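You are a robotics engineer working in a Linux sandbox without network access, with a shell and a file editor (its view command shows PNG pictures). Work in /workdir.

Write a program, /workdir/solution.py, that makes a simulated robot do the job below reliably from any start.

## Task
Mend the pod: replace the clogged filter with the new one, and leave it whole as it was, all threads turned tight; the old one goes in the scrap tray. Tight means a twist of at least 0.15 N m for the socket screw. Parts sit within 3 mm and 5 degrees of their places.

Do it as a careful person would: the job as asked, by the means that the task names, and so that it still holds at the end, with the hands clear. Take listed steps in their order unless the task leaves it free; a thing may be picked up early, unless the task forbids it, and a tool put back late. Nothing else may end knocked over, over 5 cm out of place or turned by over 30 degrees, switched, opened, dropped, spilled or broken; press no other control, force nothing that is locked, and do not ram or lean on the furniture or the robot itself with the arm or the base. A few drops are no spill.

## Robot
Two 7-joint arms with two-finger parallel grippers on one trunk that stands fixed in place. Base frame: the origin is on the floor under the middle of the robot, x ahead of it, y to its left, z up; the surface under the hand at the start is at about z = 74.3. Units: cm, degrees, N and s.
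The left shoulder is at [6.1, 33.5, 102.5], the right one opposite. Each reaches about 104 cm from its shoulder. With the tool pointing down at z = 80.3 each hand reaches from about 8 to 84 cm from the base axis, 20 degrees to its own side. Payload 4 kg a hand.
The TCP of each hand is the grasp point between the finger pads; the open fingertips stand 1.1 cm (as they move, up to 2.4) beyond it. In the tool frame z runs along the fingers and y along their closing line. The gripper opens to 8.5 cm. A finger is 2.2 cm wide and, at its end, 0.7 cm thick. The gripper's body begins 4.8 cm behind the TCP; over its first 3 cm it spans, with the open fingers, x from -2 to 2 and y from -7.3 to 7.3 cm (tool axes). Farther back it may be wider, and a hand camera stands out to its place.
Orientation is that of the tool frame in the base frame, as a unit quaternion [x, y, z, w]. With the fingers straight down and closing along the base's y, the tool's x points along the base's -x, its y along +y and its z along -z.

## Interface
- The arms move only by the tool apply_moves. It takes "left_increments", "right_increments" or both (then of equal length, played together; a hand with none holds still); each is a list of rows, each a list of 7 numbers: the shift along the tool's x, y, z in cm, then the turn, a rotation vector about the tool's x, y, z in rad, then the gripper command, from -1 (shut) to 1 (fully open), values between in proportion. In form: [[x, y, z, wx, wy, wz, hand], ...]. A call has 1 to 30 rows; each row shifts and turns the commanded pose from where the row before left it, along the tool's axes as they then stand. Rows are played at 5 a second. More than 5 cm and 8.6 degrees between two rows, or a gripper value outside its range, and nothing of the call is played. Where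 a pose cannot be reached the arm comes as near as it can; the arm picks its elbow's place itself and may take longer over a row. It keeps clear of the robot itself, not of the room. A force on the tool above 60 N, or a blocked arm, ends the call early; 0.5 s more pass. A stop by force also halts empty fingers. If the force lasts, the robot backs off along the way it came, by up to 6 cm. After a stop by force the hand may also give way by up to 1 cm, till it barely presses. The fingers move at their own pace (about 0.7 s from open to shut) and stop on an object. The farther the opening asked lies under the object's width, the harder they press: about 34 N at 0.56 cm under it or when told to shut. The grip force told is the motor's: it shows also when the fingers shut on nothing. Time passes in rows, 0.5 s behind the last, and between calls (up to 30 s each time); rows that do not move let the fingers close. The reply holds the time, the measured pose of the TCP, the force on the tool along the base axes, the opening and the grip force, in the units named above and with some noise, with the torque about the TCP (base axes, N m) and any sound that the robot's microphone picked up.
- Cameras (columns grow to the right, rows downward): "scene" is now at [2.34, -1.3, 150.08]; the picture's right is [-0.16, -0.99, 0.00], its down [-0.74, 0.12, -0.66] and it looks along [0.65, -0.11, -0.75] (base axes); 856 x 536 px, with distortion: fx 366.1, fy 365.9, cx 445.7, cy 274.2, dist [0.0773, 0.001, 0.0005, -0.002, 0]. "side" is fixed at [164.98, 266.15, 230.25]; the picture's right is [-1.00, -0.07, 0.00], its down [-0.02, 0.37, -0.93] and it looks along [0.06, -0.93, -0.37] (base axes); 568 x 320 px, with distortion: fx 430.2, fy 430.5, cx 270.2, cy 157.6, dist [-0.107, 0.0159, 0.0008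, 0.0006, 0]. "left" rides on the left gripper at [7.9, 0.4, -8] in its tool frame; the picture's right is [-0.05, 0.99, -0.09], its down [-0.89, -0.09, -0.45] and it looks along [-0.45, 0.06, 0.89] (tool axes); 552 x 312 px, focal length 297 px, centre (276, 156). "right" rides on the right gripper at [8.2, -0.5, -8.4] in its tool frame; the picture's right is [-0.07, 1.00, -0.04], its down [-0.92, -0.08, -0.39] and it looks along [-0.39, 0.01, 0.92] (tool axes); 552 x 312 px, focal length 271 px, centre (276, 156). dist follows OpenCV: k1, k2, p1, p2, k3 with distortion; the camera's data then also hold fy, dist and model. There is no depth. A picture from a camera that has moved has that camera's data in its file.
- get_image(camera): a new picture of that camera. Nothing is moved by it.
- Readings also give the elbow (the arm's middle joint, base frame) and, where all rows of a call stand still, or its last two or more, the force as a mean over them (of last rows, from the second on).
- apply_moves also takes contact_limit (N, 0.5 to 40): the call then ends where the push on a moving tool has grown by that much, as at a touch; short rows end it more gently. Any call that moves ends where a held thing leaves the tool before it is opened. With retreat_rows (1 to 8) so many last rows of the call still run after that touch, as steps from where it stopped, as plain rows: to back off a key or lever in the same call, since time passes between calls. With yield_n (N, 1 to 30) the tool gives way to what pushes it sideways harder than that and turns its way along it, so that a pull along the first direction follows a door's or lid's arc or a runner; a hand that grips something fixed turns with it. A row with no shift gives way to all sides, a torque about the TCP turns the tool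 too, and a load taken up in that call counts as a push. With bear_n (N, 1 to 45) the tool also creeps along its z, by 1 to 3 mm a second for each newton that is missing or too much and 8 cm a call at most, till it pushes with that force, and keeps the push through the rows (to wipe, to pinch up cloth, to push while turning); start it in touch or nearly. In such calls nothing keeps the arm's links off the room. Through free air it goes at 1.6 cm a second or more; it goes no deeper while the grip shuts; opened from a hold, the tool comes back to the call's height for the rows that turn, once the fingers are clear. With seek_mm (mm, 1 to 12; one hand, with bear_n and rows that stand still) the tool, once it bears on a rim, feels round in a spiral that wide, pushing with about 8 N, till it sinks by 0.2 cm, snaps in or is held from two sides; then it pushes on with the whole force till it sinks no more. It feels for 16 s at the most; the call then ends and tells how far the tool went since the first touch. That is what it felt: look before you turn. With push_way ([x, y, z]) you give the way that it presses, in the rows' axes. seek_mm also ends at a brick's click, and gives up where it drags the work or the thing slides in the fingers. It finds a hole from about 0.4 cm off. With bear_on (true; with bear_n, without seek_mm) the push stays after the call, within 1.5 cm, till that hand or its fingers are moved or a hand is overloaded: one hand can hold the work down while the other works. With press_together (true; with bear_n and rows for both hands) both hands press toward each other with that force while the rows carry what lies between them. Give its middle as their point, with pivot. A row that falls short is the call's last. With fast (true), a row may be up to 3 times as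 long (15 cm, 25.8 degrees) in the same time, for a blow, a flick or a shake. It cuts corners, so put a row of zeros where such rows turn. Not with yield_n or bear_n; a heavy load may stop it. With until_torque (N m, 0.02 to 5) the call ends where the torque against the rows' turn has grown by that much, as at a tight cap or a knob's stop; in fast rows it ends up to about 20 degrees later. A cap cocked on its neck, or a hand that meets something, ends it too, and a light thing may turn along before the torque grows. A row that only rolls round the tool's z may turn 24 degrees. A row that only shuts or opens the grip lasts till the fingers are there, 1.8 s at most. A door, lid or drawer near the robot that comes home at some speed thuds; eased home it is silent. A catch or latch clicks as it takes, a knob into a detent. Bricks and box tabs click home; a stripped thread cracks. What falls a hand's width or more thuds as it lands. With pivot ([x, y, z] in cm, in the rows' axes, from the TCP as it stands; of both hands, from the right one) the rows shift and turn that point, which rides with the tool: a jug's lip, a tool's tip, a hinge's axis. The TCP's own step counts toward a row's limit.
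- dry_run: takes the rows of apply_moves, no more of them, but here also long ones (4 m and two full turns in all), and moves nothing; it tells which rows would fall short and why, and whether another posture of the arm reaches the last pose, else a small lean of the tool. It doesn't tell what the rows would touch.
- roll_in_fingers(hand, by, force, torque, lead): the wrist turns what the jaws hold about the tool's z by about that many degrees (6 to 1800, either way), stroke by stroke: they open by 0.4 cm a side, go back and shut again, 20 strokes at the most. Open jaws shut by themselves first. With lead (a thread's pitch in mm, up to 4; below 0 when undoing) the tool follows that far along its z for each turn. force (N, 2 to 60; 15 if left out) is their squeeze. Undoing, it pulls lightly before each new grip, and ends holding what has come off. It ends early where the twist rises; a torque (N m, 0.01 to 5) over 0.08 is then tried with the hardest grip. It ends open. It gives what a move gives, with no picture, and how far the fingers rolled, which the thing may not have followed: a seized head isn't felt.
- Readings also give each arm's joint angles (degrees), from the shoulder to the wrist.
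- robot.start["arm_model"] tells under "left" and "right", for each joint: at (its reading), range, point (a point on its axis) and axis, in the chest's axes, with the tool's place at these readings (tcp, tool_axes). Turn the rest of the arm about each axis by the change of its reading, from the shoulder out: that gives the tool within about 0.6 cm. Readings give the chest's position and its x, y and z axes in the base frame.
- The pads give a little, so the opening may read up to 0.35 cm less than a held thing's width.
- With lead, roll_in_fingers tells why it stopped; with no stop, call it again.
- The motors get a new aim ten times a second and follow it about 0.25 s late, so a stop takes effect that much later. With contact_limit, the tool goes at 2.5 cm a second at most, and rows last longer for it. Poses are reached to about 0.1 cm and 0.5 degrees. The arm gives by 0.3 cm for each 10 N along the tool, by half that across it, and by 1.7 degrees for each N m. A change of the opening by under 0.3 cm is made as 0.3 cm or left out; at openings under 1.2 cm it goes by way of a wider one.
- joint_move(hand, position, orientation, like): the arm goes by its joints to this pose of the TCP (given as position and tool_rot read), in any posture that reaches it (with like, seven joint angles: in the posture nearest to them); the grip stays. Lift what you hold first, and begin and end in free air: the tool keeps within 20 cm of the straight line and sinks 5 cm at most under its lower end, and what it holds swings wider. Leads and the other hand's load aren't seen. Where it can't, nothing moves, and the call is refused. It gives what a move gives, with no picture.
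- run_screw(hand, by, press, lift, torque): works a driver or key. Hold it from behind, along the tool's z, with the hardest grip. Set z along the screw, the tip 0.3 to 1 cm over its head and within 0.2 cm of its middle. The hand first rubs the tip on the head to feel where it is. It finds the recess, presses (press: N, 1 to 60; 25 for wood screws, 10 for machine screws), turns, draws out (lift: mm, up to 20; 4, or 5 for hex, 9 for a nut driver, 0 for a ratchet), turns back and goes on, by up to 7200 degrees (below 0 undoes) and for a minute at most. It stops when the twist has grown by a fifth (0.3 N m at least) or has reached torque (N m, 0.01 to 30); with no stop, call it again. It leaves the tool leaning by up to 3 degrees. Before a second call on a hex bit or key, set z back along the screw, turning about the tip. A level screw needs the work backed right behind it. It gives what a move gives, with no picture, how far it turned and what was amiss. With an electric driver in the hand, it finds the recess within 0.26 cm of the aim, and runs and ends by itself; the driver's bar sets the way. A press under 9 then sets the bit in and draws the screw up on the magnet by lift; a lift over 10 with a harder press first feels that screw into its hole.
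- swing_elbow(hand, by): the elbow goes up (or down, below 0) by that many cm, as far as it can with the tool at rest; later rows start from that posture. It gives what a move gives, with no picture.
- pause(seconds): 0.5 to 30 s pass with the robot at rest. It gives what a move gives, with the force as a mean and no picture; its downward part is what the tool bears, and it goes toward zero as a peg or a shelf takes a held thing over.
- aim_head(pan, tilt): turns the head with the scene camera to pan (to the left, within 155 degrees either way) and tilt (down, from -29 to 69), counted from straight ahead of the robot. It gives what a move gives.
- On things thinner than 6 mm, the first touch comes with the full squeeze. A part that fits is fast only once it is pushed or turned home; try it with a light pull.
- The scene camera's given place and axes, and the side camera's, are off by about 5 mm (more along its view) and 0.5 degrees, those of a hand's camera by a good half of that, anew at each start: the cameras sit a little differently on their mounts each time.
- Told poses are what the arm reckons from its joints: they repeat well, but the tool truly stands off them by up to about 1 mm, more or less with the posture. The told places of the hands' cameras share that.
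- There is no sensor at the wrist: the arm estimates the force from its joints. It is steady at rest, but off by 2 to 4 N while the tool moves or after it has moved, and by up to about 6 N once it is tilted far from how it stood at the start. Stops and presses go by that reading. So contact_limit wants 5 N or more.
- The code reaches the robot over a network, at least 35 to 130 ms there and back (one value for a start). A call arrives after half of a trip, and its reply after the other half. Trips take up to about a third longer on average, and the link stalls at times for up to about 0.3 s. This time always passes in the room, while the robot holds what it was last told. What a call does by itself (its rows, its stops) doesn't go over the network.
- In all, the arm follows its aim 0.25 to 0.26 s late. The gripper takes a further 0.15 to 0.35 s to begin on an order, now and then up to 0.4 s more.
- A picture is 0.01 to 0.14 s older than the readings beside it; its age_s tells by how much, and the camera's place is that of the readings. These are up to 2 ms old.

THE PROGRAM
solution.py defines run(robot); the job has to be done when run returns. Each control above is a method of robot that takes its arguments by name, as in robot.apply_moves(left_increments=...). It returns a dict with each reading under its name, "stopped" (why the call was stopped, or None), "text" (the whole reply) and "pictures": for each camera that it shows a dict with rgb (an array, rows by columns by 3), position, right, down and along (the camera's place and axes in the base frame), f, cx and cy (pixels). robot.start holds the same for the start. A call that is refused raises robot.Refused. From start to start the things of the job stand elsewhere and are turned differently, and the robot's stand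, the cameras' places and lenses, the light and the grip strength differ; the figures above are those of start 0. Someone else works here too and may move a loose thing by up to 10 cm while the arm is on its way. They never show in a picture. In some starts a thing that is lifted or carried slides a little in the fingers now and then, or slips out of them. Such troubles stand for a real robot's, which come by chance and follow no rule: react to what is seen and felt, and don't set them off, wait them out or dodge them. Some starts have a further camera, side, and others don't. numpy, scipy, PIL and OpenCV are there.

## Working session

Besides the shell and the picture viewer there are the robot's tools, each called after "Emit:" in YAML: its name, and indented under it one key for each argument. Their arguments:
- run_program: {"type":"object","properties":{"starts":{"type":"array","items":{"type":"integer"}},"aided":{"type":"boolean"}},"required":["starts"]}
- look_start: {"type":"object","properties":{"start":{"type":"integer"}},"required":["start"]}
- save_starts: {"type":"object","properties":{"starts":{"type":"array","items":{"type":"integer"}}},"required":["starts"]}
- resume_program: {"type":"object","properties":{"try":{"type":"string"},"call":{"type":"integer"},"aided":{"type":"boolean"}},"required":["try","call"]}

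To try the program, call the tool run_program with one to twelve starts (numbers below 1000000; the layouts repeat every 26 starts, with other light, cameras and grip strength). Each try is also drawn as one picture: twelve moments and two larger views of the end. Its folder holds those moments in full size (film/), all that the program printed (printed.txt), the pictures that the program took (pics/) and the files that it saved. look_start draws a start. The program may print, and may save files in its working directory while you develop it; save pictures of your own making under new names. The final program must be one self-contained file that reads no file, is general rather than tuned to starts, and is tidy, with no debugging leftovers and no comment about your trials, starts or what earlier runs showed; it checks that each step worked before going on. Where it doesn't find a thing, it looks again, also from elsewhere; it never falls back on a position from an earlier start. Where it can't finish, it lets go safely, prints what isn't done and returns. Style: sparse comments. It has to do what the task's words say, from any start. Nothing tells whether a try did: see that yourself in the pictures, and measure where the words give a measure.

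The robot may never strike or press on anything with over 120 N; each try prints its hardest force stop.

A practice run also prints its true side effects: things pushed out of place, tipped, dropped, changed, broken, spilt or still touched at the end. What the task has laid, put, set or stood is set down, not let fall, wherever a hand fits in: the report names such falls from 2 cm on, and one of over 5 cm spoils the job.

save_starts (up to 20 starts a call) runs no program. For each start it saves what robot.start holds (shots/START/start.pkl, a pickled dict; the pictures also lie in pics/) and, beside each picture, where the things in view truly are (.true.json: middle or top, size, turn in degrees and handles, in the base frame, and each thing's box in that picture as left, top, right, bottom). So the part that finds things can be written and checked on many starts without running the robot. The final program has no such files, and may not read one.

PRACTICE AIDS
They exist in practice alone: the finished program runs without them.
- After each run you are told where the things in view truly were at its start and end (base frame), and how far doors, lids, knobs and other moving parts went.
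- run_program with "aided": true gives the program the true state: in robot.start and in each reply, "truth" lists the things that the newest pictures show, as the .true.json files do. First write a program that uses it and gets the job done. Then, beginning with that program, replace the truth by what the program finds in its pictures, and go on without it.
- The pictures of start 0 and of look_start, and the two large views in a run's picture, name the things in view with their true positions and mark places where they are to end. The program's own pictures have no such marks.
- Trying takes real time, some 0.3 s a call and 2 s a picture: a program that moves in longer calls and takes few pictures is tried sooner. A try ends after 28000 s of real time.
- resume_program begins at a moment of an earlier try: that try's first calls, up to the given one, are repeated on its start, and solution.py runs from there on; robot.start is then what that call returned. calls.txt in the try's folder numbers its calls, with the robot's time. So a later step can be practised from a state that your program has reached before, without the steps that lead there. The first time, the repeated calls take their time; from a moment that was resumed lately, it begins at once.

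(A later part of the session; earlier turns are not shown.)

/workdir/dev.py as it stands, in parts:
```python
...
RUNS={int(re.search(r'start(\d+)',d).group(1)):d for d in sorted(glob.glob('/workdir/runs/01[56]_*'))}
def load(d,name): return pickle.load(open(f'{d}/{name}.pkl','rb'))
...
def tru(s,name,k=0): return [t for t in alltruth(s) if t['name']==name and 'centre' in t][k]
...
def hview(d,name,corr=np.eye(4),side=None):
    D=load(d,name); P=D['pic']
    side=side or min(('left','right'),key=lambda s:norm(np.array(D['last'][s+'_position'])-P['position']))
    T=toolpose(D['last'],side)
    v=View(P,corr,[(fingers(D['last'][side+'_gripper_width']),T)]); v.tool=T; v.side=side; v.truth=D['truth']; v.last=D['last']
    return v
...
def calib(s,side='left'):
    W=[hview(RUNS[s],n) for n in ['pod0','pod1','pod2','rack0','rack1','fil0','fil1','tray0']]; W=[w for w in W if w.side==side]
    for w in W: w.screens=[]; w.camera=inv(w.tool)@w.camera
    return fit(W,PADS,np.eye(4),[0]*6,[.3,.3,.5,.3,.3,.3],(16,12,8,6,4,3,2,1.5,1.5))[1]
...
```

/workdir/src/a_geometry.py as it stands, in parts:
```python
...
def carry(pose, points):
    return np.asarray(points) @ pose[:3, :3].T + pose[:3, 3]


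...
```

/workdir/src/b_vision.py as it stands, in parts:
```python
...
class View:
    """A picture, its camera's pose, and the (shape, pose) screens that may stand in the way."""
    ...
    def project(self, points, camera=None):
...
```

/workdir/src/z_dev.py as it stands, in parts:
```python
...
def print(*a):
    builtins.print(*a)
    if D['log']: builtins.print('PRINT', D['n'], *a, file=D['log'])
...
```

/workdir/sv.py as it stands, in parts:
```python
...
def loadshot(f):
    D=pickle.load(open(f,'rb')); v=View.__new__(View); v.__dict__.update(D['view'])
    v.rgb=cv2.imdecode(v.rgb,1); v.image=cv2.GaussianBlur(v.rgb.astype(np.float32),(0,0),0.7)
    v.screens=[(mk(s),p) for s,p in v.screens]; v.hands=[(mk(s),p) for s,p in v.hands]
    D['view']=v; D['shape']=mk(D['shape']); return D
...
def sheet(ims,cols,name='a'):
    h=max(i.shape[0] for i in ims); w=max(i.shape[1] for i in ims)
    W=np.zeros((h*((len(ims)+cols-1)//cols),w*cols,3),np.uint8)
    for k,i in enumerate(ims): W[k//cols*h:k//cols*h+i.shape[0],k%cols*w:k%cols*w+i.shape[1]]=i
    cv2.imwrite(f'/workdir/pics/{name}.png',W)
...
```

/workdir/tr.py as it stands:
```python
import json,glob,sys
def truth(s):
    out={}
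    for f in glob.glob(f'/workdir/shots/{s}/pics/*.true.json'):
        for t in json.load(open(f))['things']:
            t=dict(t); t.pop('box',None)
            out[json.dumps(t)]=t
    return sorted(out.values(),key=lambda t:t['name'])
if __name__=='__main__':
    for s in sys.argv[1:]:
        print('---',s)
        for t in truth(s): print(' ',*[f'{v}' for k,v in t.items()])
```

```bash
cd /workdir && awk '$1>=36 && $1<=100' runs/017_start4/trace.txt | cut -d' ' -f1,3,6-21 | cut -c1-150; python3 sv.py 17:4 9 10 19 17:6 9 17:2 9 10 s=4 crop=260x260 c=6
```

```text
36 approach [65.44 28.22 91.92] d [0.02 0.05 0.35] [0.01 0.24 -0.22] F [-1.9, -1.0, 8.0] 0.11 w
37 move [66.93 28.40 93.29] d [-0.08 0.03 -0.11] [0.01 0.24 -0.22] F [-1.5, 0.6, 2.4] 0.03 w
38 seat [67.06 28.42 92.70] d [0.05 0.05 0.40] [0.03 0.08 0.35] F [0.0, -0.2, 7.9] 0.09 w
39 seat [67.06 28.39 92.70] d [0.05 0.02 0.40] [0.14 -0.15 -0.06] F [-1.6, 0.1, 9.0] 0.1 w
40 seat [66.99 28.39 93.20] d [-0.02 0.02 0.05] [0.05 -0.08 -0.06] F [-0.7, 1.1, 1.2] 0.01 w
41 seat [66.96 28.45 92.70] d [-0.00 0.04 0.40] [0.16 -0.31 -0.06] F [-1.0, 1.7, 6.7] 0.05 w
42 seat [66.96 28.44 92.70] d [-0.00 0.03 0.40] [0.05 -0.08 0.26] F [-2.6, 1.2, 8.5] 0.05 w
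43 seat [66.97 28.44 93.19] d [0.01 0.03 0.04] [-0.02 -0.17 0.26] F [0.0, -0.9, 0.9] -0.01 w
44 seat [67.03 28.31 92.71] d [0.01 0.02 0.41] [0.05 -0.08 0.26] F [-2.0, 1.3, 7.9] 0.17 w
45 seat [67.03 28.34 92.71] d [0.01 0.05 0.41] [-0.02 -0.17 -0.06] F [-0.7, 1.2, 7.1] -0.01 w
46 seat [67.01 28.36 93.20] d [-0.01 0.07 0.05] [-0.02 -0.17 0.03] F [-0.2, 0.6, 2.1] -0.07 w
47 seat [67.10 28.54 92.70] d [0.03 0.09 0.40] [0.07 -0.24 0.19] F [-3.2, 0.5, 6.8] 0.08 w
48 seat [67.06 28.55 92.70] d [-0.01 0.10 0.40] [0.00 -0.33 -0.22] F [0.8, 1.3, 8.0] -0.05 w
49 seat [67.02 28.51 93.17] d [-0.05 0.06 0.02] [-0.18 -0.19 0.26] F [-0.3, 1.4, 0.3] -0.06 w
50 seat [66.83 28.44 92.69] d [-0.06 0.09 0.39] [-0.09 -0.26 0.26] F [1.0, 1.1, 6.1] 0.05 w
51 seat [66.85 28.45 92.69] d [-0.04 0.10 0.39] [-0.09 -0.26 0.03] F [-2.7, 0.2, 6.9] 0.08 w
52 seat [66.81 28.45 93.18] d [-0.08 0.10 0.03] [-0.11 -0.10 0.03] F [-0.1, 1.3, 0.3] -0.04 w
53 seat [67.06 28.34 92.69] d [-0.06 0.04 0.39] [-0.04 -0.01 0.19] F [-2.3, 3.1, 6.1] 0.1 w
54 seat [67.09 28.33 92.69] d [-0.03 0.03 0.39] [-0.04 -0.01 -0.06] F [-3.8, -0.5, 6.2] 0.08 w
55 seat [67.05 28.44 93.17] d [-0.07 0.14 0.02] [-0.06 0.15 0.26] F [-1.0, 2.5, 1.8] -0.16 w
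56 seat [66.94 28.60 92.68] d [-0.03 0.09 0.38] [-0.04 -0.01 0.26] F [-0.8, 0.4, 5.1] 0.1 w
57 seat [66.90 28.60 92.68] d [-0.07 0.09 0.38] [-0.11 -0.10 0.03] F [-1.7, 2.8, 6.1] 0.08 w
58 seat [66.89 28.61 93.21] d [-0.08 0.10 0.06] [-0.11 -0.10 0.03] F [0.0, 1.0, -1.2] -0.17 w
59 seat [66.89 28.31 92.58] d [-0.05 0.08 0.28] [0.05 -0.08 0.03] F [-0.6, -0.3, 5.0] 0.07 w
60 undo [66.91 28.26 92.33] d [0.01 0.07 0.03] [0.38 -0.55 0.46] F [0.8, 3.1, -1.1] 0.13 w
61 draw_out [66.86 28.23 93.37] d [-0.04 0.04 0.09] [-0.02 -0.08 0.25] F [-1.0, 1.7, 2.2] -0.06 w
62 move [66.85 28.34 93.39] d [-0.05 0.08 0.11] [0.02 -0.08 0.26] F [0.5, 0.4, 1.9] -0.01 w
63 seat [66.90 28.24 92.96] d [0.00 -0.02 0.73] [0.02 -0.08 0.26] F [-2.9, 1.9, 11.6] 0.13 w
64 seat [66.92 28.21 92.96] d [0.02 -0.05 0.73] [0.18 -0.12 0.10] F [-4.2, 1.0, 11.7] 0.02 w
65 seat [66.92 28.26 93.11] d [0.02 -0.00 0.03] [0.02 -0.08 0.00] F [-2.3, -1.2, 2.2] 0.04 w
66 seat [66.88 28.25 92.96] d [0.03 -0.05 0.73] [0.08 -0.18 0.00] F [-1.3, 0.8, 11.3] 0.03 w
67 seat [66.87 28.26 92.95] d [0.02 -0.04 0.72] [0.04 -0.33 -0.16] F [-1.6, 1.6, 10.2] -0.01 w
68 seat [66.86 28.28 93.14] d [0.01 -0.02 0.06] [-0.08 -0.14 -0.10] F [0.0, -0.5, -1.1] -0.09 w
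69 seat [66.91 28.20 92.98] d [0.00 0.02 0.75] [0.12 -0.02 -0.10] F [-1.8, 0.2, 9.4] 0.09 w
70 seat [66.93 28.20 92.98] d [0.02 0.02 0.75] [0.02 -0.08 0.00] F [-2.5, 0.9, 13.6] -0.09 w
71 seat [66.91 28.23 93.10] d [0.00 0.05 0.02] [0.06 0.08 -0.10] F [-2.4, 1.3, 1.9] -0.02 w
72 seat [66.94 28.29 92.96] d [-0.02 -0.05 0.73] [-0.09 0.12 -0.10] F [-2.3, -0.3, 9.8] -0.03 w
73 seat [66.96 28.33 92.96] d [-0.00 -0.01 0.73] [-0.25 0.16 0.00] F [-1.9, 1.3, 9.2] -0.02 w
74 seat [66.91 28.33 93.14] d [-0.05 -0.01 0.06] [-0.29 0.01 0.00] F [0.0, 0.6, 1.7] -0.14 w
75 seat [66.86 28.25 92.95] d [0.08 0.01 0.72] [-0.12 -0.29 0.10] F [-0.1, 0.3, 9.9] -0.03 w
76 seat [66.83 28.26 92.95] d [0.05 0.02 0.72] [-0.06 -0.39 0.26] F [-1.7, 0.0, 11.7] -0.02 w
77 seat [66.82 28.27 92.96] d [0.04 0.03 -0.12] [-0.16 -0.45 0.26] F [0.7, -0.6, 0.6] -0.03 w
78 seat [66.95 28.25 92.96] d [-0.06 0.06 0.73] [0.01 0.18 0.16] F [-2.8, 1.4, 9.6] 0.03 w
79 seat [66.94 28.28 92.95] d [-0.07 0.09 0.72] [-0.13 -0.04 -0.10] F [-2.3, 0.3, 12.3] 0.02 w
80 seat [66.93 28.23 93.10] d [-0.08 0.04 0.02] [-0.13 -0.04 -0.10] F [0.5, 2.4, 0.7] -0.07 w
81 seat [66.88 28.32 92.94] d [0.02 -0.08 0.71] [-0.43 -0.21 -0.16] F [-1.6, 0.9, 10.4] 0.05 w
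82 seat [66.86 28.31 92.94] d [-0.00 -0.09 0.71] [-0.22 -0.35 -0.25] F [-3.2, -1.3, 10.9] 0.02 w
83 seat [66.85 28.32 93.06] d [-0.01 -0.08 -0.02] [-0.22 -0.35 -0.25] F [-1.8, -0.9, 0.9] -0.1 w
84 seat [66.85 28.23 92.96] d [0.02 0.11 0.73] [0.24 -0.22 0.00] F [-0.5, 1.8, 8.6] 0.02 w
85 seat [66.80 28.24 92.95] d [-0.03 0.12 0.72] [-0.00 -0.49 0.16] F [0.8, 1.8, 10.9] 0.01 w
86 seat [66.83 28.27 93.01] d [0.00 0.15 -0.07] [-0.12 -0.29 0.26] F [1.3, 0.9, 1.6] 0.04 w
87 seat [66.92 28.32 92.95] d [-0.14 0.00 0.72] [-0.35 0.10 0.10] F [-1.7, 0.6, 10.1] 0.11 w
88 seat [66.95 28.30 92.94] d [-0.11 -0.02 0.71] [-0.25 0.16 -0.25] F [-2.5, -0.4, 10.1] -0.07 w
89 seat [66.95 28.32 93.17] d [-0.11 0.00 0.09] [-0.29 0.01 -0.10] F [-0.8, -1.9, 1.1] -0.14 w
90 seat [66.82 28.31 92.95] d [0.09 -0.02 0.72] [-0.26 -0.51 -0.10] F [-1.1, -0.4, 10.2] -0.01 w
91 seat [66.81 28.35 92.95] d [0.08 0.02 0.72] [-0.36 -0.56 0.16] F [1.7, 0.2, 9.5] 0.01 w
92 seat [66.77 28.35 93.25] d [0.04 0.02 0.17] [-0.46 -0.62 0.16] F [2.1, 0.1, 0.3] -0.07 w
93 seat [66.94 28.23 92.93] d [-0.04 0.14 0.70] [0.16 0.14 0.26] F [-2.4, 1.0, 9.7] 0.14 w
94 seat [66.93 28.23 92.93] d [-0.05 0.14 0.70] [0.06 0.08 0.00] F [-0.3, 2.2, 8.0] 0.07 w
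95 seat [66.90 28.24 93.20] d [-0.08 0.15 0.12] [0.22 0.04 0.00] F [1.2, 2.4, 0.1] -0.15 w
96 seat [66.89 28.38 92.95] d [-0.07 -0.07 0.72] [-0.55 -0.01 -0.25] F [-0.5, -1.1, 10.0] 0.08 w
97 seat [66.85 28.38 92.95] d [-0.11 -0.07 0.72] [-0.53 -0.27 -0.25] F [-1.1, -0.8, 7.9] -0.01 w
98 seat [66.85 28.41 93.09] d [-0.11 -0.04 0.01] [-0.63 -0.32 -0.25] F [1.0, -1.6, 0.8] -0.12 w
99 seat [66.74 28.29 92.93] d [0.02 0.13 0.70] [0.01 -0.75 -0.25] F [0.8, 1.0, 9.2] -0.07 w
100 seat [66.72 28.28 92.93] d [0.00 0.12 0.70] [0.07 -0.85 0.26] F [1.7, -0.1, 9.5] -0.05 w
```

View /workdir/pics/a.png

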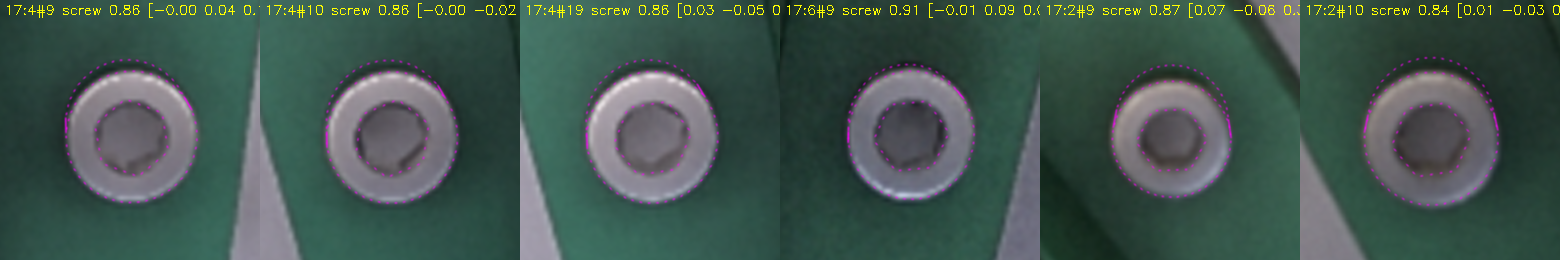

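```bash
cd /workdir && grep -v "spot suction\|stops so far\|seat 0 False\| stroke" runs/017_start4/log.txt | cut -c1-190 | awk '$1>=436 || ($1=="PRINT" && $2>436)' | grep -v "^PRINT [0-3]" | head -40; echo; grep -v "spot suction\|stops so far\|seat 0 False" runs/017_start6/log.txt | cut -c1-170 | awk '($1!="PRINT" && $1>=479) || ($1=="PRINT" && $2>479)' | head -90
```

```text
PRINT 554 Trying again: the key does not go into the socket.
557 866.1 gauge [0.71 0.70 0.71 0.58 0.55] [0.03 0.01 0.56 -0.00 -0.16 -0.00] ERR [-0.07 0.02 0.05] yaw 7.3/7.0 tilt 0.4/1 #36
557 866.1 SLID
557 866.1 hold ERR [-0.13 0.04 -0.10] yaw 7.3/7.0 tilt 0.4/1
559 867.4 gauge [0.72 0.72 0.60 0.71 0.71] [0.01 -0.03 -0.02 0.00 -0.04 -0.00] ERR [0.00 0.03 0.09] yaw 7.2/7.0 tilt 0.1/1 #37
559 867.4 hold ERR [-0.05 0.01 -0.08] yaw 7.2/7.0 tilt 0.1/1
562 870.2 rim 4.41 [0.00 0.00 0.00]
565 872.7 rim 4.41 [-0.06 0.05 0.00]
568 875.1 rim 4.40 [0.01 -0.11 0.00]
571 877.6 rim 4.38 [0.08 0.10 0.00]
583 886.8 put hex key [-0.13 -0.01 0.01]
587 890.5 follow hex key 0.77 [-0.00 0.00 0.00 -2.56 0.10 -0.05] ERR [-0.00 0.06 -0.07] yaw 7.3/7.0 tilt 2.6/3 #38
589 895.1 screw 0.83 [-0.01 0.01 0.54 0.00 0.00 24.93] ERR [0.02 0.03 0.02] yaw 32.3/268.0 tilt 0.0/0 #39
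589 895.1 key plan 3.86 [[-2.56 -0.22 0.00] 20.19 -12.88]
591 899.8 follow hex key 0.74 [-0.00 -0.00 -0.00 0.13 -0.04 -0.13] ERR [-0.00 0.04 -0.07] yaw 7.2/7.0 tilt 2.4/3 #40
594 903.2 follow hex key 0.74 [0.00 0.00 0.00 0.02 -0.12 0.05] ERR [-0.02 0.04 -0.07] yaw 7.2/7.0 tilt 2.4/3 #41
597 905.5 gauge [0.71] [0.06 0.02 -0.10 0.00 0.52 0.00] ERR [0.09 -0.07 0.04] yaw 7.3/7.0 tilt 2.8/2 #42
600 912.2 gauge [0.61 0.61 0.63 0.55 0.61] [0.02 -0.01 -0.04 0.00 0.06 0.00] ERR [-0.07 -0.11 0.05] yaw -87.7/-88.0 tilt 0.6/1 #43
600 912.2 hold ERR [-0.06 0.00 -0.09] yaw -87.7/-88.0 tilt 0.1/1
601 914.5 flange -0.01 220 460 272.27
604 919.1 seat 0 True [-0.10 0.02 -0.24] [-0.07 0.03 -0.50]
609 929.9 gauge [0.66 0.66 0.65 0.56 0.65] [-0.02 0.01 -0.01 -0.00 -0.04 0.00] ERR [0.04 -0.05 -0.00] yaw 7.3/7.0 tilt 0.5/0 #44
609 929.9 hold ERR [-0.03 -0.03 -0.11] yaw 7.3/7.0 tilt 0.0/0
612 932.8 rim 4.36 [0.00 0.00 0.00]
624 942.0 put hex key [0.00 0.10 -0.01]
628 945.4 follow hex key 0.76 [-0.00 -0.00 0.00 1.37 -0.07 0.03] ERR [0.03 -0.03 -0.07] yaw 7.4/7.0 tilt 1.4/2 #45
628 945.4 STEP take off the suction plate
628 945.4 plan suction plate left 0.88 [0.00 -72.64] [0.00 -82.65] [54.00 33.00 74.03]
630 949.7 follow suction plate 0.88 [-0.03 -0.04 0.00 0.00 0.00 -0.03] ERR [0.00 -0.05 -0.02] yaw 7.3/7.0 tilt 0.0/0 #46
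633 952.9 follow suction plate 0.89 [0.03 0.00 0.00 0.00 0.00 -0.19] ERR [0.03 -0.05 -0.02] yaw 7.1/7.0 tilt 0.0/0 #47
636 955.6 gauge [0.82] [0.02 -0.03 -0.08 0.00 0.34 -0.00] ERR [0.01 -0.07 -0.03] yaw 6.9/7.0 tilt 0.3/0 #48
637 958.4 reply creep [stopped in row 10 (left hand): the held thing left the tool; the commanded pose is now the measured one]
PRINT 637 Trying again: the suction plate slipped out of the fingers.
664 1008.3 calibrated [0.38 -0.23 -0.21 -0.01 0.07 -0.17] [0.82]
664 1008.3 pod [67.73 22.20 74.08 0.00 0.00 7.29] [0.56] ERR [0.03 0.10 0.03] yaw 7.3/7.0 tilt 0.0/0 #60
PRINT 676 Stopped: the suction plate is nowhere to be seen. Not done: take off the suction plate; take off the touch valve; put the clogged filter in the scrap tray; fit the new filter; fit 
PRINT 678 t 1029.7 calls 678 cpu 9

481 759.6 gauge [0.62 0.62 0.61 0.52 0.59] [-0.11 0.01 0.21 -0.00 -2.90 -0.00] ERR [0.01 0.02 -0.02] yaw 33.2/-52.0 tilt 3.6/5 #83
481 759.6 SLID
481 759.6 hold ERR [-0.07 0.01 -0.23] yaw 33.2/-52.0 tilt 3.1/5
483 761.1 gauge [0.60 0.60 0.50 0.59 0.51] [-0.03 0.02 0.06 -0.00 -0.22 -0.00] ERR [0.05 -0.04 0.00] yaw 33.3/-52.0 tilt 0.8/2 #84
483 761.1 hold ERR [0.02 -0.03 -0.16] yaw 33.3/-52.0 tilt 0.1/2
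486 764.2 put new filter [0.02 0.01 0.04]
490 767.9 follow new filter 0.71 [-0.06 -0.00 0.00 0.00 0.00 -0.00] ERR [-0.15 -0.04 -0.20] yaw 33.3/-52.0 tilt 0.0/0 #85
490 767.9 plan new filter left 0.05 [0.00 3.39] [0.00 -18.28] [68.08 23.86 77.50]
492 769.6 follow new filter 0.69 [0.02 0.00 0.00 0.00 0.00 -0.00] ERR [-0.14 -0.02 -0.20] yaw 33.3/-52.0 tilt 0.0/0 #86
495 773.0 follow new filter 0.62 [-0.01 0.01 0.00 0.00 0.00 -0.00] ERR [-0.15 -0.02 -0.20] yaw 33.3/-52.0 tilt 0.0/0 #87
498 776.2 gauge [0.56] [0.03 -0.02 -0.11 0.00 -0.70 0.00] ERR [-0.15 -0.01 -0.09] yaw 33.3/-52.0 tilt 0.7/1 #88
501 780.4 gauge [0.60 0.62 0.60 0.51 0.50] [0.03 -0.01 -0.02 0.00 1.50 0.00] ERR [-0.02 -0.05 -0.12] yaw 3.6/-82.0 tilt 1.0/0 #89
501 780.4 hold ERR [-0.10 -0.05 -0.25] yaw 3.6/-82.0 tilt 0.3/0
504 783.7 rim 1.44 [0.00 0.00 0.00]
509 788.1 put new filter [-0.01 0.06 -0.03]
513 792.0 follow new filter 0.88 [0.01 0.02 0.00 0.00 0.00 -0.00] ERR [-0.12 -0.02 -0.20] yaw 3.3/-82.0 tilt 0.0/0 #90
513 792.0 STEP fit the touch valve
513 792.0 plan touch valve left 0.04 [0.00 3.33] [0.00 11.72] [68.08 23.86 80.00]
515 795.1 follow touch valve 0.74 [0.00 -0.01 0.00 0.00 0.00 0.00] ERR [-0.15 0.01 -0.20] yaw 3.3/3.0 tilt 0.0/0 #91
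518 798.5 follow touch valve 0.79 [-0.07 0.00 0.00 0.00 0.00 0.00] ERR [-0.23 0.01 -0.20] yaw 3.3/3.0 tilt 0.0/0 #92
521 801.7 gauge [0.70] [0.13 -0.01 -0.16 0.00 -0.40 -0.00] ERR [-0.10 -0.02 -0.04] yaw 3.3/3.0 tilt 0.4/0 #93
524 805.3 gauge [0.70 0.71 0.69 0.51 0.69] [0.06 -0.05 -0.05 -0.00 0.25 -0.00] ERR [-0.00 -0.06 -0.04] yaw 3.2/3.0 tilt 0.1/0 #94
524 805.3 hold ERR [-0.19 -0.13 -0.25] yaw 3.2/3.0 tilt 0.2/0
528 809.3 put touch valve [-0.09 0.00 -0.08]
532 813.0 follow touch valve 0.74 [0.03 0.06 0.00 0.00 0.00 -0.00] ERR [-0.10 -0.07 -0.20] yaw 3.3/3.0 tilt 0.0/0 #95
532 813.0 STEP fit the suction plate
532 813.0 plan suction plate left 0.90 [0.00 -70.20] [0.00 -78.28] [68.08 23.86 79.10]
534 817.1 follow suction plate 0.84 [0.01 -0.01 0.00 0.00 0.00 0.01] ERR [-0.00 -0.03 -0.25] yaw 3.4/3.0 tilt 0.0/0 #96
537 820.5 follow suction plate 0.88 [0.02 0.01 0.00 0.00 0.00 -0.42] ERR [0.01 -0.02 -0.25] yaw 3.0/3.0 tilt 0.0/0 #97
540 823.6 gauge [0.84] [0.01 -0.02 -0.10 -0.00 -1.03 0.00] ERR [-0.04 -0.02 -0.16] yaw 3.2/3.0 tilt 1.1/0 #98
543 827.3 gauge [0.76 0.76 0.60 0.60 0.40] [-0.00 -0.03 -0.02 0.00 0.03 -0.00] ERR [0.03 -0.10 -0.10] yaw 3.2/3.0 tilt 0.8/0 #99
543 827.3 hold ERR [-0.02 -0.10 -0.21] yaw 3.2/3.0 tilt 0.2/0
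554 837.1 put suction plate [0.01 -0.04 0.01]
558 841.0 follow suction plate 0.85 [0.03 -0.00 0.00 0.00 0.00 0.30] ERR [-0.09 -0.04 -0.25] yaw 3.6/3.0 tilt 0.0/0 #100
558 841.0 STEP tighten the screws and put the key back
560 845.4 screw 0.90 [-0.08 0.09 0.53 0.00 0.00 45.33] ERR [-0.07 0.04 -0.23] yaw 49.0/228.0 tilt 0.0/0 #101
562 847.6 screw 0.91 [0.00 0.04 0.54 0.00 0.00 0.81] ERR [-0.09 0.01 -0.22] yaw 4.5/183.0 tilt 0.0/0 #102
562 847.6 key plan 7.36 [[-0.30 -0.42 0.00] 19.83 -16.64]
564 851.4 follow hex key 0.78 [-0.00 0.00 0.00 -0.19 -0.03 0.02] ERR [-0.01 -0.10 -0.20] yaw 3.2/3.0 tilt 0.7/0 #103
567 855.0 follow hex key 0.77 [0.00 0.00 -0.00 0.15 -0.05 0.12] ERR [-0.02 -0.12 -0.20] yaw 3.3/3.0 tilt 0.6/0 #104
570 857.9 gauge [0.73] [0.01 0.03 -0.20 0.00 -0.46 0.00] ERR [-0.04 -0.11 -0.10] yaw 3.4/3.0 tilt 0.5/0 #105
573 863.9 gauge [0.66 0.65 0.55 0.66 0.63] [0.04 -0.04 -0.05 0.00 0.02 -0.00] ERR [0.03 -0.05 -0.03] yaw 64.1/64.0 tilt 0.6/1 #106
573 863.9 hold ERR [0.03 -0.08 -0.28] yaw 64.1/64.0 tilt 0.2/1
574 866.4 flange -0.07 480 240 424.45
577 871.2 seat 0 True [0.11 0.01 -0.15] [0.07 -0.01 -0.51]
578 876.5 twist True -4.05 0.13 0.16
578 876.5 stroke -0.10 0.44 [1.40 -3.20 4.40] [-0.06 0.26 0.13]
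582 890.7 twist True -4.05 0.05 0.03
582 890.7 stroke -0.07 0.37 [-0.40 -3.70 2.20] [0.06 -0.09 0.05]
586 904.5 twist True -3.79 0.10 0.09
586 904.5 stroke -0.11 0.26 [2.50 -3.90 2.80] [-0.02 0.03 0.10]
590 918.2 twist True -4.05 0.06 0.17
590 918.2 stroke -0.06 0.20 [0.60 -3.40 2.80] [-0.12 -0.27 0.06]
594 932.0 twist True -4.05 0.09 0.07
594 932.0 stroke -0.10 0.10 [0.70 -5.60 1.80] [0.12 -0.29 0.09]
598 945.7 twist True -3.95 0.18 0.12
598 945.7 stroke -0.08 0.02 [0.00 -2.50 1.70] [-0.06 -0.24 0.18]
602 956.5 reply tighten [stopped in row 13 (left hand): the torque grew by the amount asked; the commanded pose is now the measured one]
602 956.5 twist False 144.37 0.10 0.19
603 957.5 reply tighten [stopped in row 3 (left hand): the torque grew by the amount asked; the commanded pose is now the measured one]
603 957.5 twist False 139.81 0.01 0.19
604 958.7 reply tighten [stopped in row 3 (left hand): the torque grew by the amount asked; the commanded pose is now the measured one]
604 958.7 twist False 131.14 0.08 0.19
605 959.8 reply tighten [stopped in row 3 (left hand): the torque grew by the amount asked; the commanded pose is now the measured one]
605 959.8 twist False 126.65 0.12 0.19
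606 960.8 reply tighten [stopped in row 3 (left hand): the torque grew by the amount asked; the commanded pose is now the measured one]
606 960.8 twist False 120.11 0.03 0.19
607 961.9 reply tighten [stopped in row 3 (left hand): the torque grew by the amount asked; the commanded pose is now the measured one]
607 961.9 twist False 114.27 -0.05 0.19
608 963.0 reply tighten [stopped in row 3 (left hand): the torque grew by the amount asked; the commanded pose is now the measured one]
608 963.0 twist False 107.03 0.01 0.19
609 964.1 reply tighten [stopped in row 3 (left hand): the torque grew by the amount asked; the commanded pose is now the measured one]
609 964.1 twist False 101.47 0.06 0.19
610 965.1 reply tighten [stopped in row 2 (left hand): the torque grew by the amount asked; the commanded pose is now the measured one]
610 965.1 twist False 98.80 0.16 0.19
611 966.1 reply tighten [stopped in row 2 (left hand): the torque grew by the amount asked; the commanded pose is now the measured one]
611 966.1 twist False 96.57 0.12 0.19
612 967.1 reply tighten [stopped in row 2 (left hand): the torque grew by the amount asked; the commanded pose is now the measured one]
612 967.1 twist False 94.35 0.22 0.19
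613 968.1 reply tighten [stopped in row 2 (left hand): the torque grew by the amount asked; the commanded pose is now the measured one]
613 968.1 twist False 91.76 0.18 0.19
613 968.1 stroke -0.01 0.01 [1.30 0.40 -0.80] [0.10 0.21 0.18]
626 992.4 seat 3 True [-0.07 -0.01 -0.03] [-0.12 0.16 -0.30]
627 993.4 reply tighten [stopped in row 2 (left hand): the torque grew by the amount asked; the commanded pose is now the measured one]
627 993.4 twist False 241.69 1.10 0.58
628 994.2 eased 0.42
628 994.2 stroke 0.18 0.19 [-0.10 -1.50 4.60] [0.06 0.28 0.42]
632 999.2 gauge [0.11 0.20 0.21 0.22 0.10] [-0.89 -0.00 -0.90 -0.00 -5.06 0.00] ERR [-0.32 -3.93 -0.04] yaw 107.2/96.0 tilt 5.8/39 #107
632 999.2 SLID
632 999.2 hold ERR [-0.34 -3.93 -0.17] yaw 107.2/96.0 tilt 5.3/39
```

```bash
cd /workdir && awk '$1>=596 && $1<=645' runs/017_start6/trace.txt | cut -d' ' -f1,3,6-24 | cut -c1-150; python3 sv.py 17:6 106 107 108 s=1 c=3
```

```text
596 move [67.63 30.28 92.01] d [-0.06 0.11 -0.01] [0.19 -0.05 0.25] F [2.4, 0.9, -0.3] 0.06 w 2.15 64.0 [27,
597 seat [67.71 30.15 91.07] d [0.02 -0.02 0.10] [0.13 -0.15 0.10] F [2.2, -0.6, 1.6] 0.12 w 2.15 63.4 [27,
598 tighten [67.70 30.31 90.99] d [0.01 0.08 0.12] [-0.76 0.04 0.05] F [0.0, -2.5, 1.7] 0.18 w 2.15 63.5 [10,
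599 draw_out [67.72 30.34 91.95] d [0.03 0.11 0.01] [0.05 0.22 0.51] F [0.0, 0.5, -0.2] 0.15 w 2.15 64.2 [11,
600 move [67.71 30.20 91.95] d [0.02 0.03 0.01] [-0.11 0.12 0.25] F [0.8, -0.3, -1.5] 0.1 w 2.15 64.1 [27,
601 seat [67.71 30.17 91.00] d [0.02 0.00 0.11] [-0.28 -0.18 0.25] F [1.8, -0.3, 2.7] 0.19 w 2.15 63.1 [27,
602 tighten [67.66 30.14 90.98] d [-0.03 -0.09 0.19] [-0.40 -0.02 148.37] F [2.9, -0.5, 2.0] 0.1 w 2.15 64.3 [23,
603 tighten [67.69 30.16 90.98] d [-0.00 -0.07 0.19] [-0.33 0.19 143.81] F [2.0, 0.9, -0.1] 0.01 w 2.15 63.3 [23,
604 tighten [67.68 30.13 90.98] d [-0.01 -0.10 0.19] [-0.38 -0.02 135.14] F [2.6, -0.7, 0.1] 0.08 w 2.15 64.1 [22,
605 tighten [67.66 30.17 90.97] d [-0.03 -0.06 0.18] [-0.56 0.03 130.65] F [1.7, -1.2, 0.6] 0.12 w 2.15 63.5 [21,
606 tighten [67.67 30.14 90.97] d [-0.02 -0.09 0.18] [-0.42 -0.22 124.11] F [1.3, -2.0, 0.5] 0.03 w 2.15 63.4 [21,
607 tighten [67.69 30.24 90.97] d [-0.00 0.01 0.18] [-0.42 0.40 118.27] F [2.9, -2.3, -2.0] -0.05 w 2.15 63.1 [19,
608 tighten [67.65 30.17 90.97] d [-0.04 -0.06 0.18] [-0.40 0.08 111.03] F [0.4, 0.5, -0.4] 0.01 w 2.15 63.7 [19,
609 tighten [67.72 30.14 90.98] d [0.03 -0.09 0.19] [0.08 0.03 105.47] F [1.2, -1.2, -0.7] 0.06 w 2.15 63.2 [18,
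610 tighten [67.67 30.20 90.98] d [-0.02 -0.03 0.19] [-0.27 0.13 102.80] F [0.5, -1.2, -0.1] 0.16 w 2.15 63.9 [18,
611 tighten [67.65 30.21 90.98] d [-0.04 -0.02 0.19] [-0.39 0.07 100.57] F [2.4, -1.9, -0.5] 0.12 w 2.15 63.6 [17,
612 tighten [67.66 30.19 90.98] d [-0.03 -0.04 0.19] [-0.32 -0.05 98.35] F [1.3, 0.9, 0.8] 0.22 w 2.15 63.8 [17,
613 tighten [67.64 30.22 90.98] d [-0.05 -0.01 0.19] [-0.56 0.12 95.76] F [1.3, 0.4, -0.8] 0.18 w 2.15 63.6 [16,
614 draw_out [67.79 30.37 90.94] d [0.10 0.14 -0.99] [-0.38 0.50 4.93] F [7.7, 0.5, -13.6] 3.0 w 2.77 64.3 [8,
615 move [67.65 30.10 91.85] d [-0.04 -0.07 -0.08] [0.21 0.20 -0.00] F [1.4, -1.0, -0.1] 0.12 w 2.22 63.4 [27,
616 seat [67.66 30.12 91.45] d [-0.03 -0.05 0.57] [0.21 0.20 -0.00] F [-1.4, -1.9, 8.4] 0.11 w 2.22 63.8 [27,
617 seat [67.69 30.15 91.45] d [0.00 -0.02 0.57] [-0.01 0.06 -0.10] F [-0.1, 0.2, 7.3] 0.21 w 2.22 63.7 [27,
618 seat [67.69 30.13 91.75] d [0.00 -0.04 0.02] [0.15 0.10 -0.10] F [0.8, 0.4, -0.7] 0.13 w 2.22 63.8 [27,
619 seat [67.57 30.26 91.46] d [-0.08 0.05 0.58] [0.05 0.16 -0.00] F [-0.7, 0.6, 9.4] 0.19 w 2.22 64.1 [27,
620 seat [67.65 30.22 91.47] d [0.00 0.01 0.59] [0.05 0.16 -0.00] F [-0.2, -1.2, 6.7] -0.01 w 2.22 63.6 [27,
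621 seat [67.68 30.24 91.78] d [0.03 0.03 0.05] [0.15 0.10 -0.00] F [-1.5, -0.6, 0.1] -0.04 w 2.22 63.7 [27,
622 seat [67.72 30.10 91.46] d [0.02 0.02 0.58] [0.05 0.16 -0.00] F [-2.3, 0.8, 7.9] 0.05 w 2.22 64.1 [27,
623 seat [67.72 30.12 91.46] d [0.02 0.04 0.58] [-0.16 0.02 -0.00] F [-0.2, -1.0, 7.3] 0.01 w 2.18 63.8 [27,
624 seat [67.67 30.10 91.78] d [-0.03 0.02 0.05] [-0.01 0.06 -0.00] F [0.6, -1.6, -0.5] -0.05 w 2.18 63.6 [27,
625 seat [67.74 30.28 91.45] d [-0.01 0.03 0.57] [-0.05 0.22 -0.00] F [1.8, -2.2, 9.8] 0.02 w 2.18 63.9 [27,
626 seat [67.61 30.29 91.18] d [-0.14 0.04 0.30] [0.21 0.20 1.08] F [-1.7, -0.2, 2.7] 0.58 w 2.61 64.3 [27,
627 tighten [67.60 30.28 91.18] d [-0.04 -0.12 0.40] [-0.07 0.03 -114.31] F [2.3, -3.0, 0.7] 1.1 w 2.54 63.4 [27,
628 tighten [67.65 30.38 91.16] d [0.01 0.04 0.28] [-0.06 0.21 -1.10] F [-0.1, -1.5, 4.6] 0.42 w 2.42 63.8 [27,
629 draw_out [67.64 30.33 91.17] d [-0.00 -0.01 -0.94] [0.04 0.16 -0.95] F [-0.2, -2.4, -19.5] 0.51 w 2.42 63.3 [27,
630 move [67.68 30.30 91.22] d [0.04 -0.04 -2.44] [0.30 0.42 -0.79] F [5.5, -4.1, -23.2] 0.62 w 2.38 63.3 [27,
631 move [66.50 17.53 95.09] d [-0.34 0.02 1.09] [-0.23 -0.05 -1.73] F [0.9, 0.4, -0.8] 0.15 w 2.5 64.1 [36,
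633 move [66.47 18.38 93.84] d [-0.09 0.06 0.66] [-0.01 -0.19 -0.25] F [2.2, -0.5, -1.0] 0.01 w 2.5 63.5 [37,
635 move [67.44 18.35 92.39] d [-0.05 0.03 0.34] [-0.02 -0.02 -0.46] F [1.7, 0.8, 0.8] 0.16 w 2.5 63.7 [52,
637 approach [67.33 18.24 88.60] d [-0.10 -0.01 0.17] [0.16 -0.14 -0.35] F [-0.4, -2.5, 0.3] 0.22 w 2.5 63.9 [53,
638 approach [67.36 18.27 88.24] d [-0.07 0.02 0.16] [0.16 -0.14 -0.35] F [1.5, -1.7, -0.1] 0.27 w 2.5 63.8 [52,
639 approach [67.40 18.28 87.87] d [-0.03 0.03 0.14] [0.09 -0.05 -0.24] F [1.7, 0.0, -0.5] 0.21 w 2.5 63.3 [53,
640 creep [67.36 18.27 89.90] d [-0.07 0.02 0.17] [0.09 -0.05 -0.24] F [0.1, -0.9, -1.3] 0.02 w 2.5 64.1 [53,
641 move [66.75 54.36 88.43] d [-0.01 0.04 0.05] [-0.15 -0.09 0.07] F [1.3, -0.2, 0.2] 0.11 w 2.5 63.6 [-5,
643 move [66.83 54.32 87.99] d [-0.03 -0.01 0.01] [0.03 0.12 0.12] F [2.2, -1.9, 0.8] 0.21 w 2.5 63.3 [-6,
645 move [66.72 54.29 88.21] d [-0.05 -0.03 0.02] [-0.01 0.29 0.09] F [1.7, -1.5, -0.1] 0.19 w 2.5 63.4 [-5,
```

View /workdir/pics/a.png

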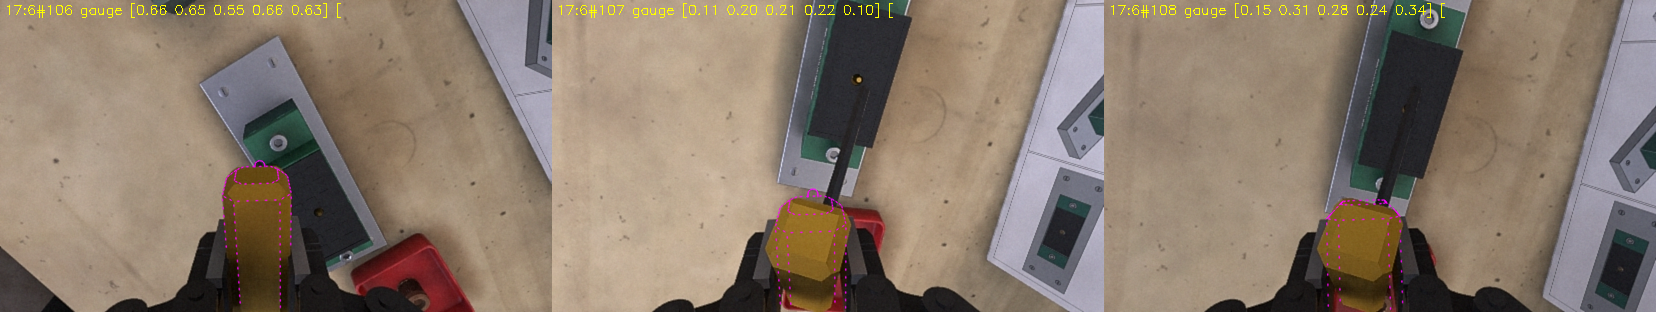

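```bash
cd /workdir && awk '($1>=294 && $1<=303) || ($1>=544 && $1<=554)' runs/017_start6/trace.txt | cut -d' ' -f1,3,6-23 | cut -c1-150; awk '($1>=634 && $1<=638)' runs/017_start4/trace.txt | cut -d' ' -f1,3,6-23 | cut -c1-150; python3 sv.py 17:6 59 60 62 89 44 45 s=2.5 crop=400x340 c=3
```

```text
294 move [68.10 23.87 81.86] d [0.01 -0.04 -0.01] [-0.24 -0.09 0.12] F [1.2, -1.2, 2.2] 0.03 w 6.79 0.1
295 set_fingers [68.09 23.86 81.86] d [-0.00 -0.03 -0.00] [-0.04 0.04 0.06] F [0.7, -1.5, 0.9] 0.0 w 5.19 49.4
297 creep [68.02 23.86 82.36] d [-0.07 -0.03 -4.30] [0.12 0.04 0.06] F [0.9, 0.8, -4.4] 0.03 w 5.19 48.5
298 creep [68.03 23.89 82.38] d [0.00 0.03 -0.38] [-0.08 0.08 -0.16] F [1.9, 0.8, -10.4] 0.05 w 5.19 48.9
299 creep [68.09 23.84 82.32] d [0.08 -0.02 0.26] [-0.24 -0.09 0.00] F [-2.6, 0.4, -1.8] 0.07 w 5.19 49.2
300 creep [68.07 23.85 82.38] d [0.06 -0.01 -1.68] [-0.32 -0.17 0.00] F [-1.8, 0.5, -4.4] 0.08 w 5.19 49.0
301 creep [68.14 24.03 82.81] d [0.08 0.18 0.03] [0.00 -0.16 0.08] F [0.5, -1.7, -2.2] 0.06 w 5.19 48.7
302 creep [68.07 23.92 84.11] d [0.06 0.06 0.05] [-0.16 -0.17 0.00] F [1.9, -1.0, -4.3] 0.04 w 5.19 49.2
303 move [56.93 17.96 77.23] d [-0.07 0.01 -0.03] [0.40 0.26 -0.10] F [1.1, -2.1, -2.4] -0.01 w 5.19 48.9
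544 creep [68.03 23.80 85.84] d [-0.05 -0.00 -0.03] [-0.15 -0.09 -0.26] F [2.1, -1.7, -0.2] 0.05 w 5.19 56.0
545 lower [68.08 23.71 85.45] d [-0.00 -0.09 0.03] [0.25 0.17 0.22] F [1.6, -1.2, -0.6] 0.01 w 5.19 55.4
546 lower [68.10 23.73 84.96] d [0.02 -0.07 -0.01] [0.25 0.17 0.22] F [1.3, 0.2, 0.2] 0.0 w 5.19 55.5
547 lower [68.13 23.72 84.57] d [0.05 -0.08 0.05] [0.25 0.17 0.22] F [1.5, -1.6, -0.1] 0.09 w 5.19 55.1
548 lower [68.10 23.78 84.07] d [0.02 -0.02 0.00] [0.25 0.17 0.22] F [2.9, 0.2, 0.2] 0.07 w 5.19 55.5
549 lower [68.13 23.75 83.64] d [0.05 -0.05 0.02] [0.25 0.17 0.22] F [1.5, 1.8, -0.4] 0.12 w 5.19 55.6
550 lower [68.11 23.75 83.21] d [0.03 -0.05 0.04] [0.25 0.17 0.22] F [1.9, 0.6, -0.3] 0.15 w 5.19 55.3
551 lower [68.09 23.73 82.71] d [0.01 -0.07 -0.01] [0.25 0.17 0.22] F [1.2, 0.1, -1.0] 0.15 w 5.19 55.2
552 lower [68.10 23.75 82.32] d [0.02 -0.05 0.05] [0.25 0.17 0.22] F [0.9, -1.0, -1.8] 0.0 w 5.19 55.6
553 lower [68.08 23.76 81.91] d [-0.00 -0.04 0.09] [0.09 0.00 0.22] F [1.8, -1.0, 0.1] 0.06 w 5.19 55.3
554 lower [68.08 23.76 81.88] d [-0.00 -0.04 0.26] [-0.07 -0.17 0.14] F [0.4, -1.1, 3.4] 0.02 w 5.19 55.2
634 move [67.78 22.05 83.04] d [-0.05 -0.00 0.04] [-0.16 -0.01 -0.23] F [1.3, 0.9, 3.0] -0.02 w 6.84 0.1
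635 set_fingers [67.78 22.05 83.04] d [-0.02 -0.00 0.02] [-0.08 -0.01 -0.11] F [1.1, 0.9, 2.9] -0.02 w 5.2 19.0
637 creep [67.83 22.04 87.82] d [0.03 -0.01 -0.00] [-0.08 -0.01 -0.11] F [0.4, 1.7, 2.9] -0.16 w 4.63 0.0
638 creep [67.84 21.98 89.85] d [0.01 -0.06 0.03] [0.00 0.00 0.00] F [-1.9, 0.7, 1.0] -0.12 w 4.63 0.0
```

View /workdir/pics/a.png

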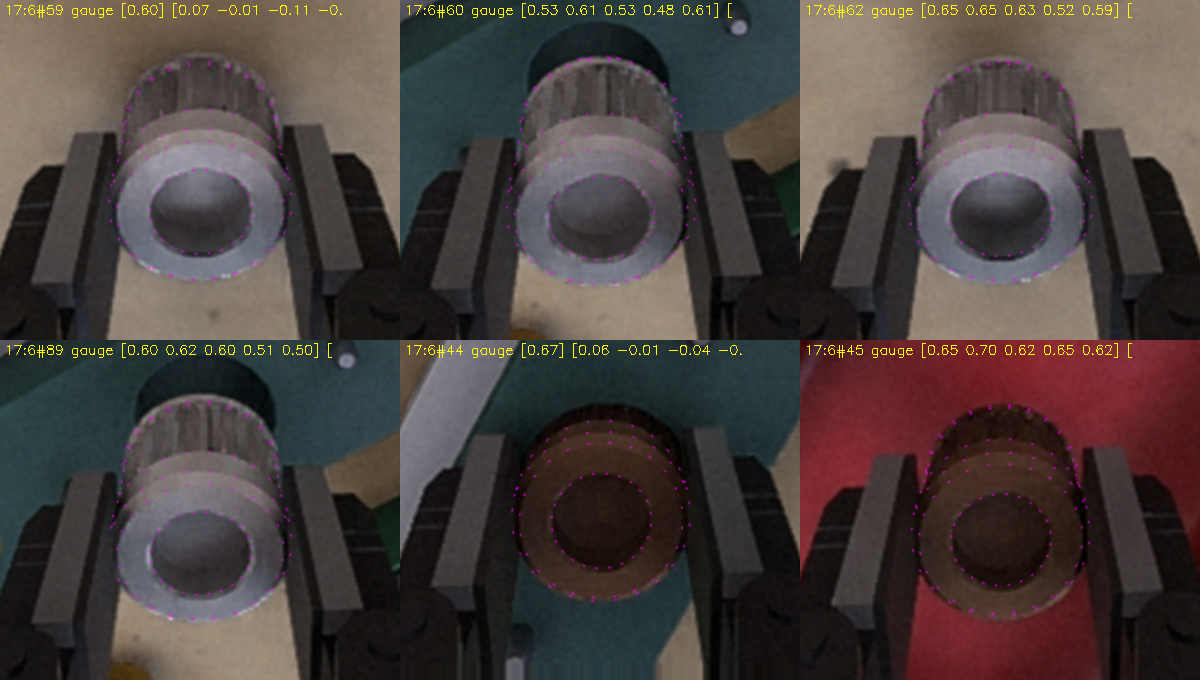

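```bash
cd /workdir && for s in 2 4 6; do grep -m2 "approach" runs/017_start$s/trace.txt | cut -d' ' -f21-23; done; cat > t1.py <<'EOF'
from sv import *
import dev
ims=[]
for s,n in ((1,'fil1'),(4,'fil1'),(7,'fil1'),(12,'fil1')):
    v=dev.hview(dev.RUNS[s],n,dev.calib(s)); c=v.project(np.array([dev.tru(s,'new filter')['centre']]))[0]
    ims.append(cv2.resize(cv2.getRectSubPix(np.ascontiguousarray(v.rgb[...,::-1]),(90,90),(float(c[0]),float(c[1]))),None,fx=3.6,fy=3.6,interpolation=cv2.INTER_CUBIC))
sheet(ims,4)
EOF
python3 t1.py; ls runs/012_start*/ | head -30
```

```text
w 2.21 95.6
w 2.21 95.2
w 2.16 33.0
w 2.16 33.0
w 2.15 63.8
w 2.15 63.1
calls.txt
f0.pkl
f0.png
f1.pkl
f1.png
f2.pkl
f2.png
f3.pkl
f3.png
f4.pkl
f4.png
f5.pkl
f5.png
f6.pkl
f6.png
f7.pkl
f7.png
f8.pkl
f8.png
film
film.png
n0.pkl
n0.png
n1.pkl
n1.png
n2.pkl
n2.png
n3.pkl
n3.png
n5.pkl
```

View /workdir/pics/a.png

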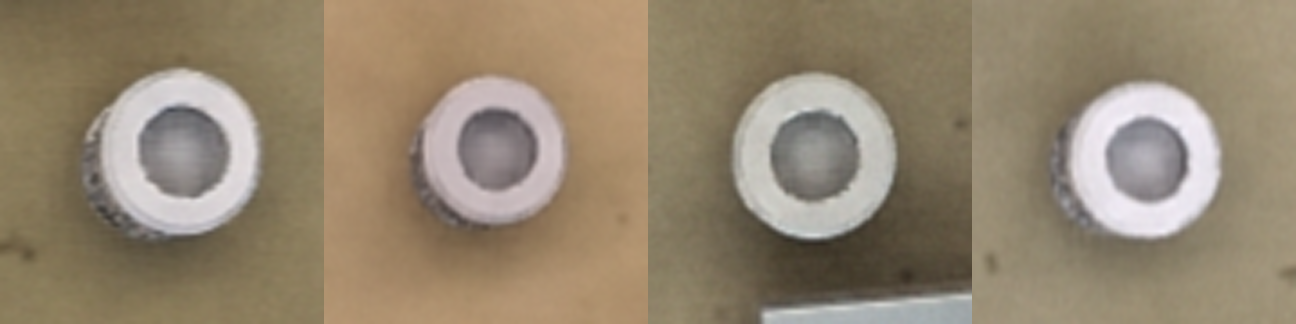

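```bash
cd /workdir && cat > t1.py <<'EOF'
from sv import *
import dev
ims=[]
d=glob.glob('runs/012_*')[0]
for n in ('f7','f8'):
    D=dev.load(d,n); v=View(D['pic']); T=[t for t in D['truth'] if 'filter' in t['name'] and 'centre' in t]; print(n,[(t['name'],t['centre'],t['tilt']) for t in T])
    t=max(T,key=lambda t:t['tilt']); c=v.project(np.array([t['centre']]))[0]
    ims.append(cv2.resize(cv2.getRectSubPix(np.ascontiguousarray(v.rgb[...,::-1]),(110,110),(float(c[0]),float(c[1]))),None,fx=3.6,fy=3.6,interpolation=cv2.INTER_CUBIC))
D=loadshot('runs/017_start6/s060.pkl'); v=D['view']; c=v.project(carry(D['pose'],[[0,0,1.8]]))[0]
ims.append(cv2.resize(cv2.getRectSubPix(np.ascontiguousarray(v.rgb[...,::-1]),(110,110),(float(c[0]),float(c[1]))),None,fx=3.6,fy=3.6,interpolation=cv2.INTER_CUBIC))
sheet(ims,4)
EOF
python3 t1.py
```

```text
f7 [('new filter', [59.8, 8.7, 75.5], 0), ('clogged filter', [50.7, -5.0, 75.5], 90)]
f8 [('new filter', [59.8, 8.7, 75.5], 0), ('clogged filter', [50.7, -5.0, 75.5], 90)]
```

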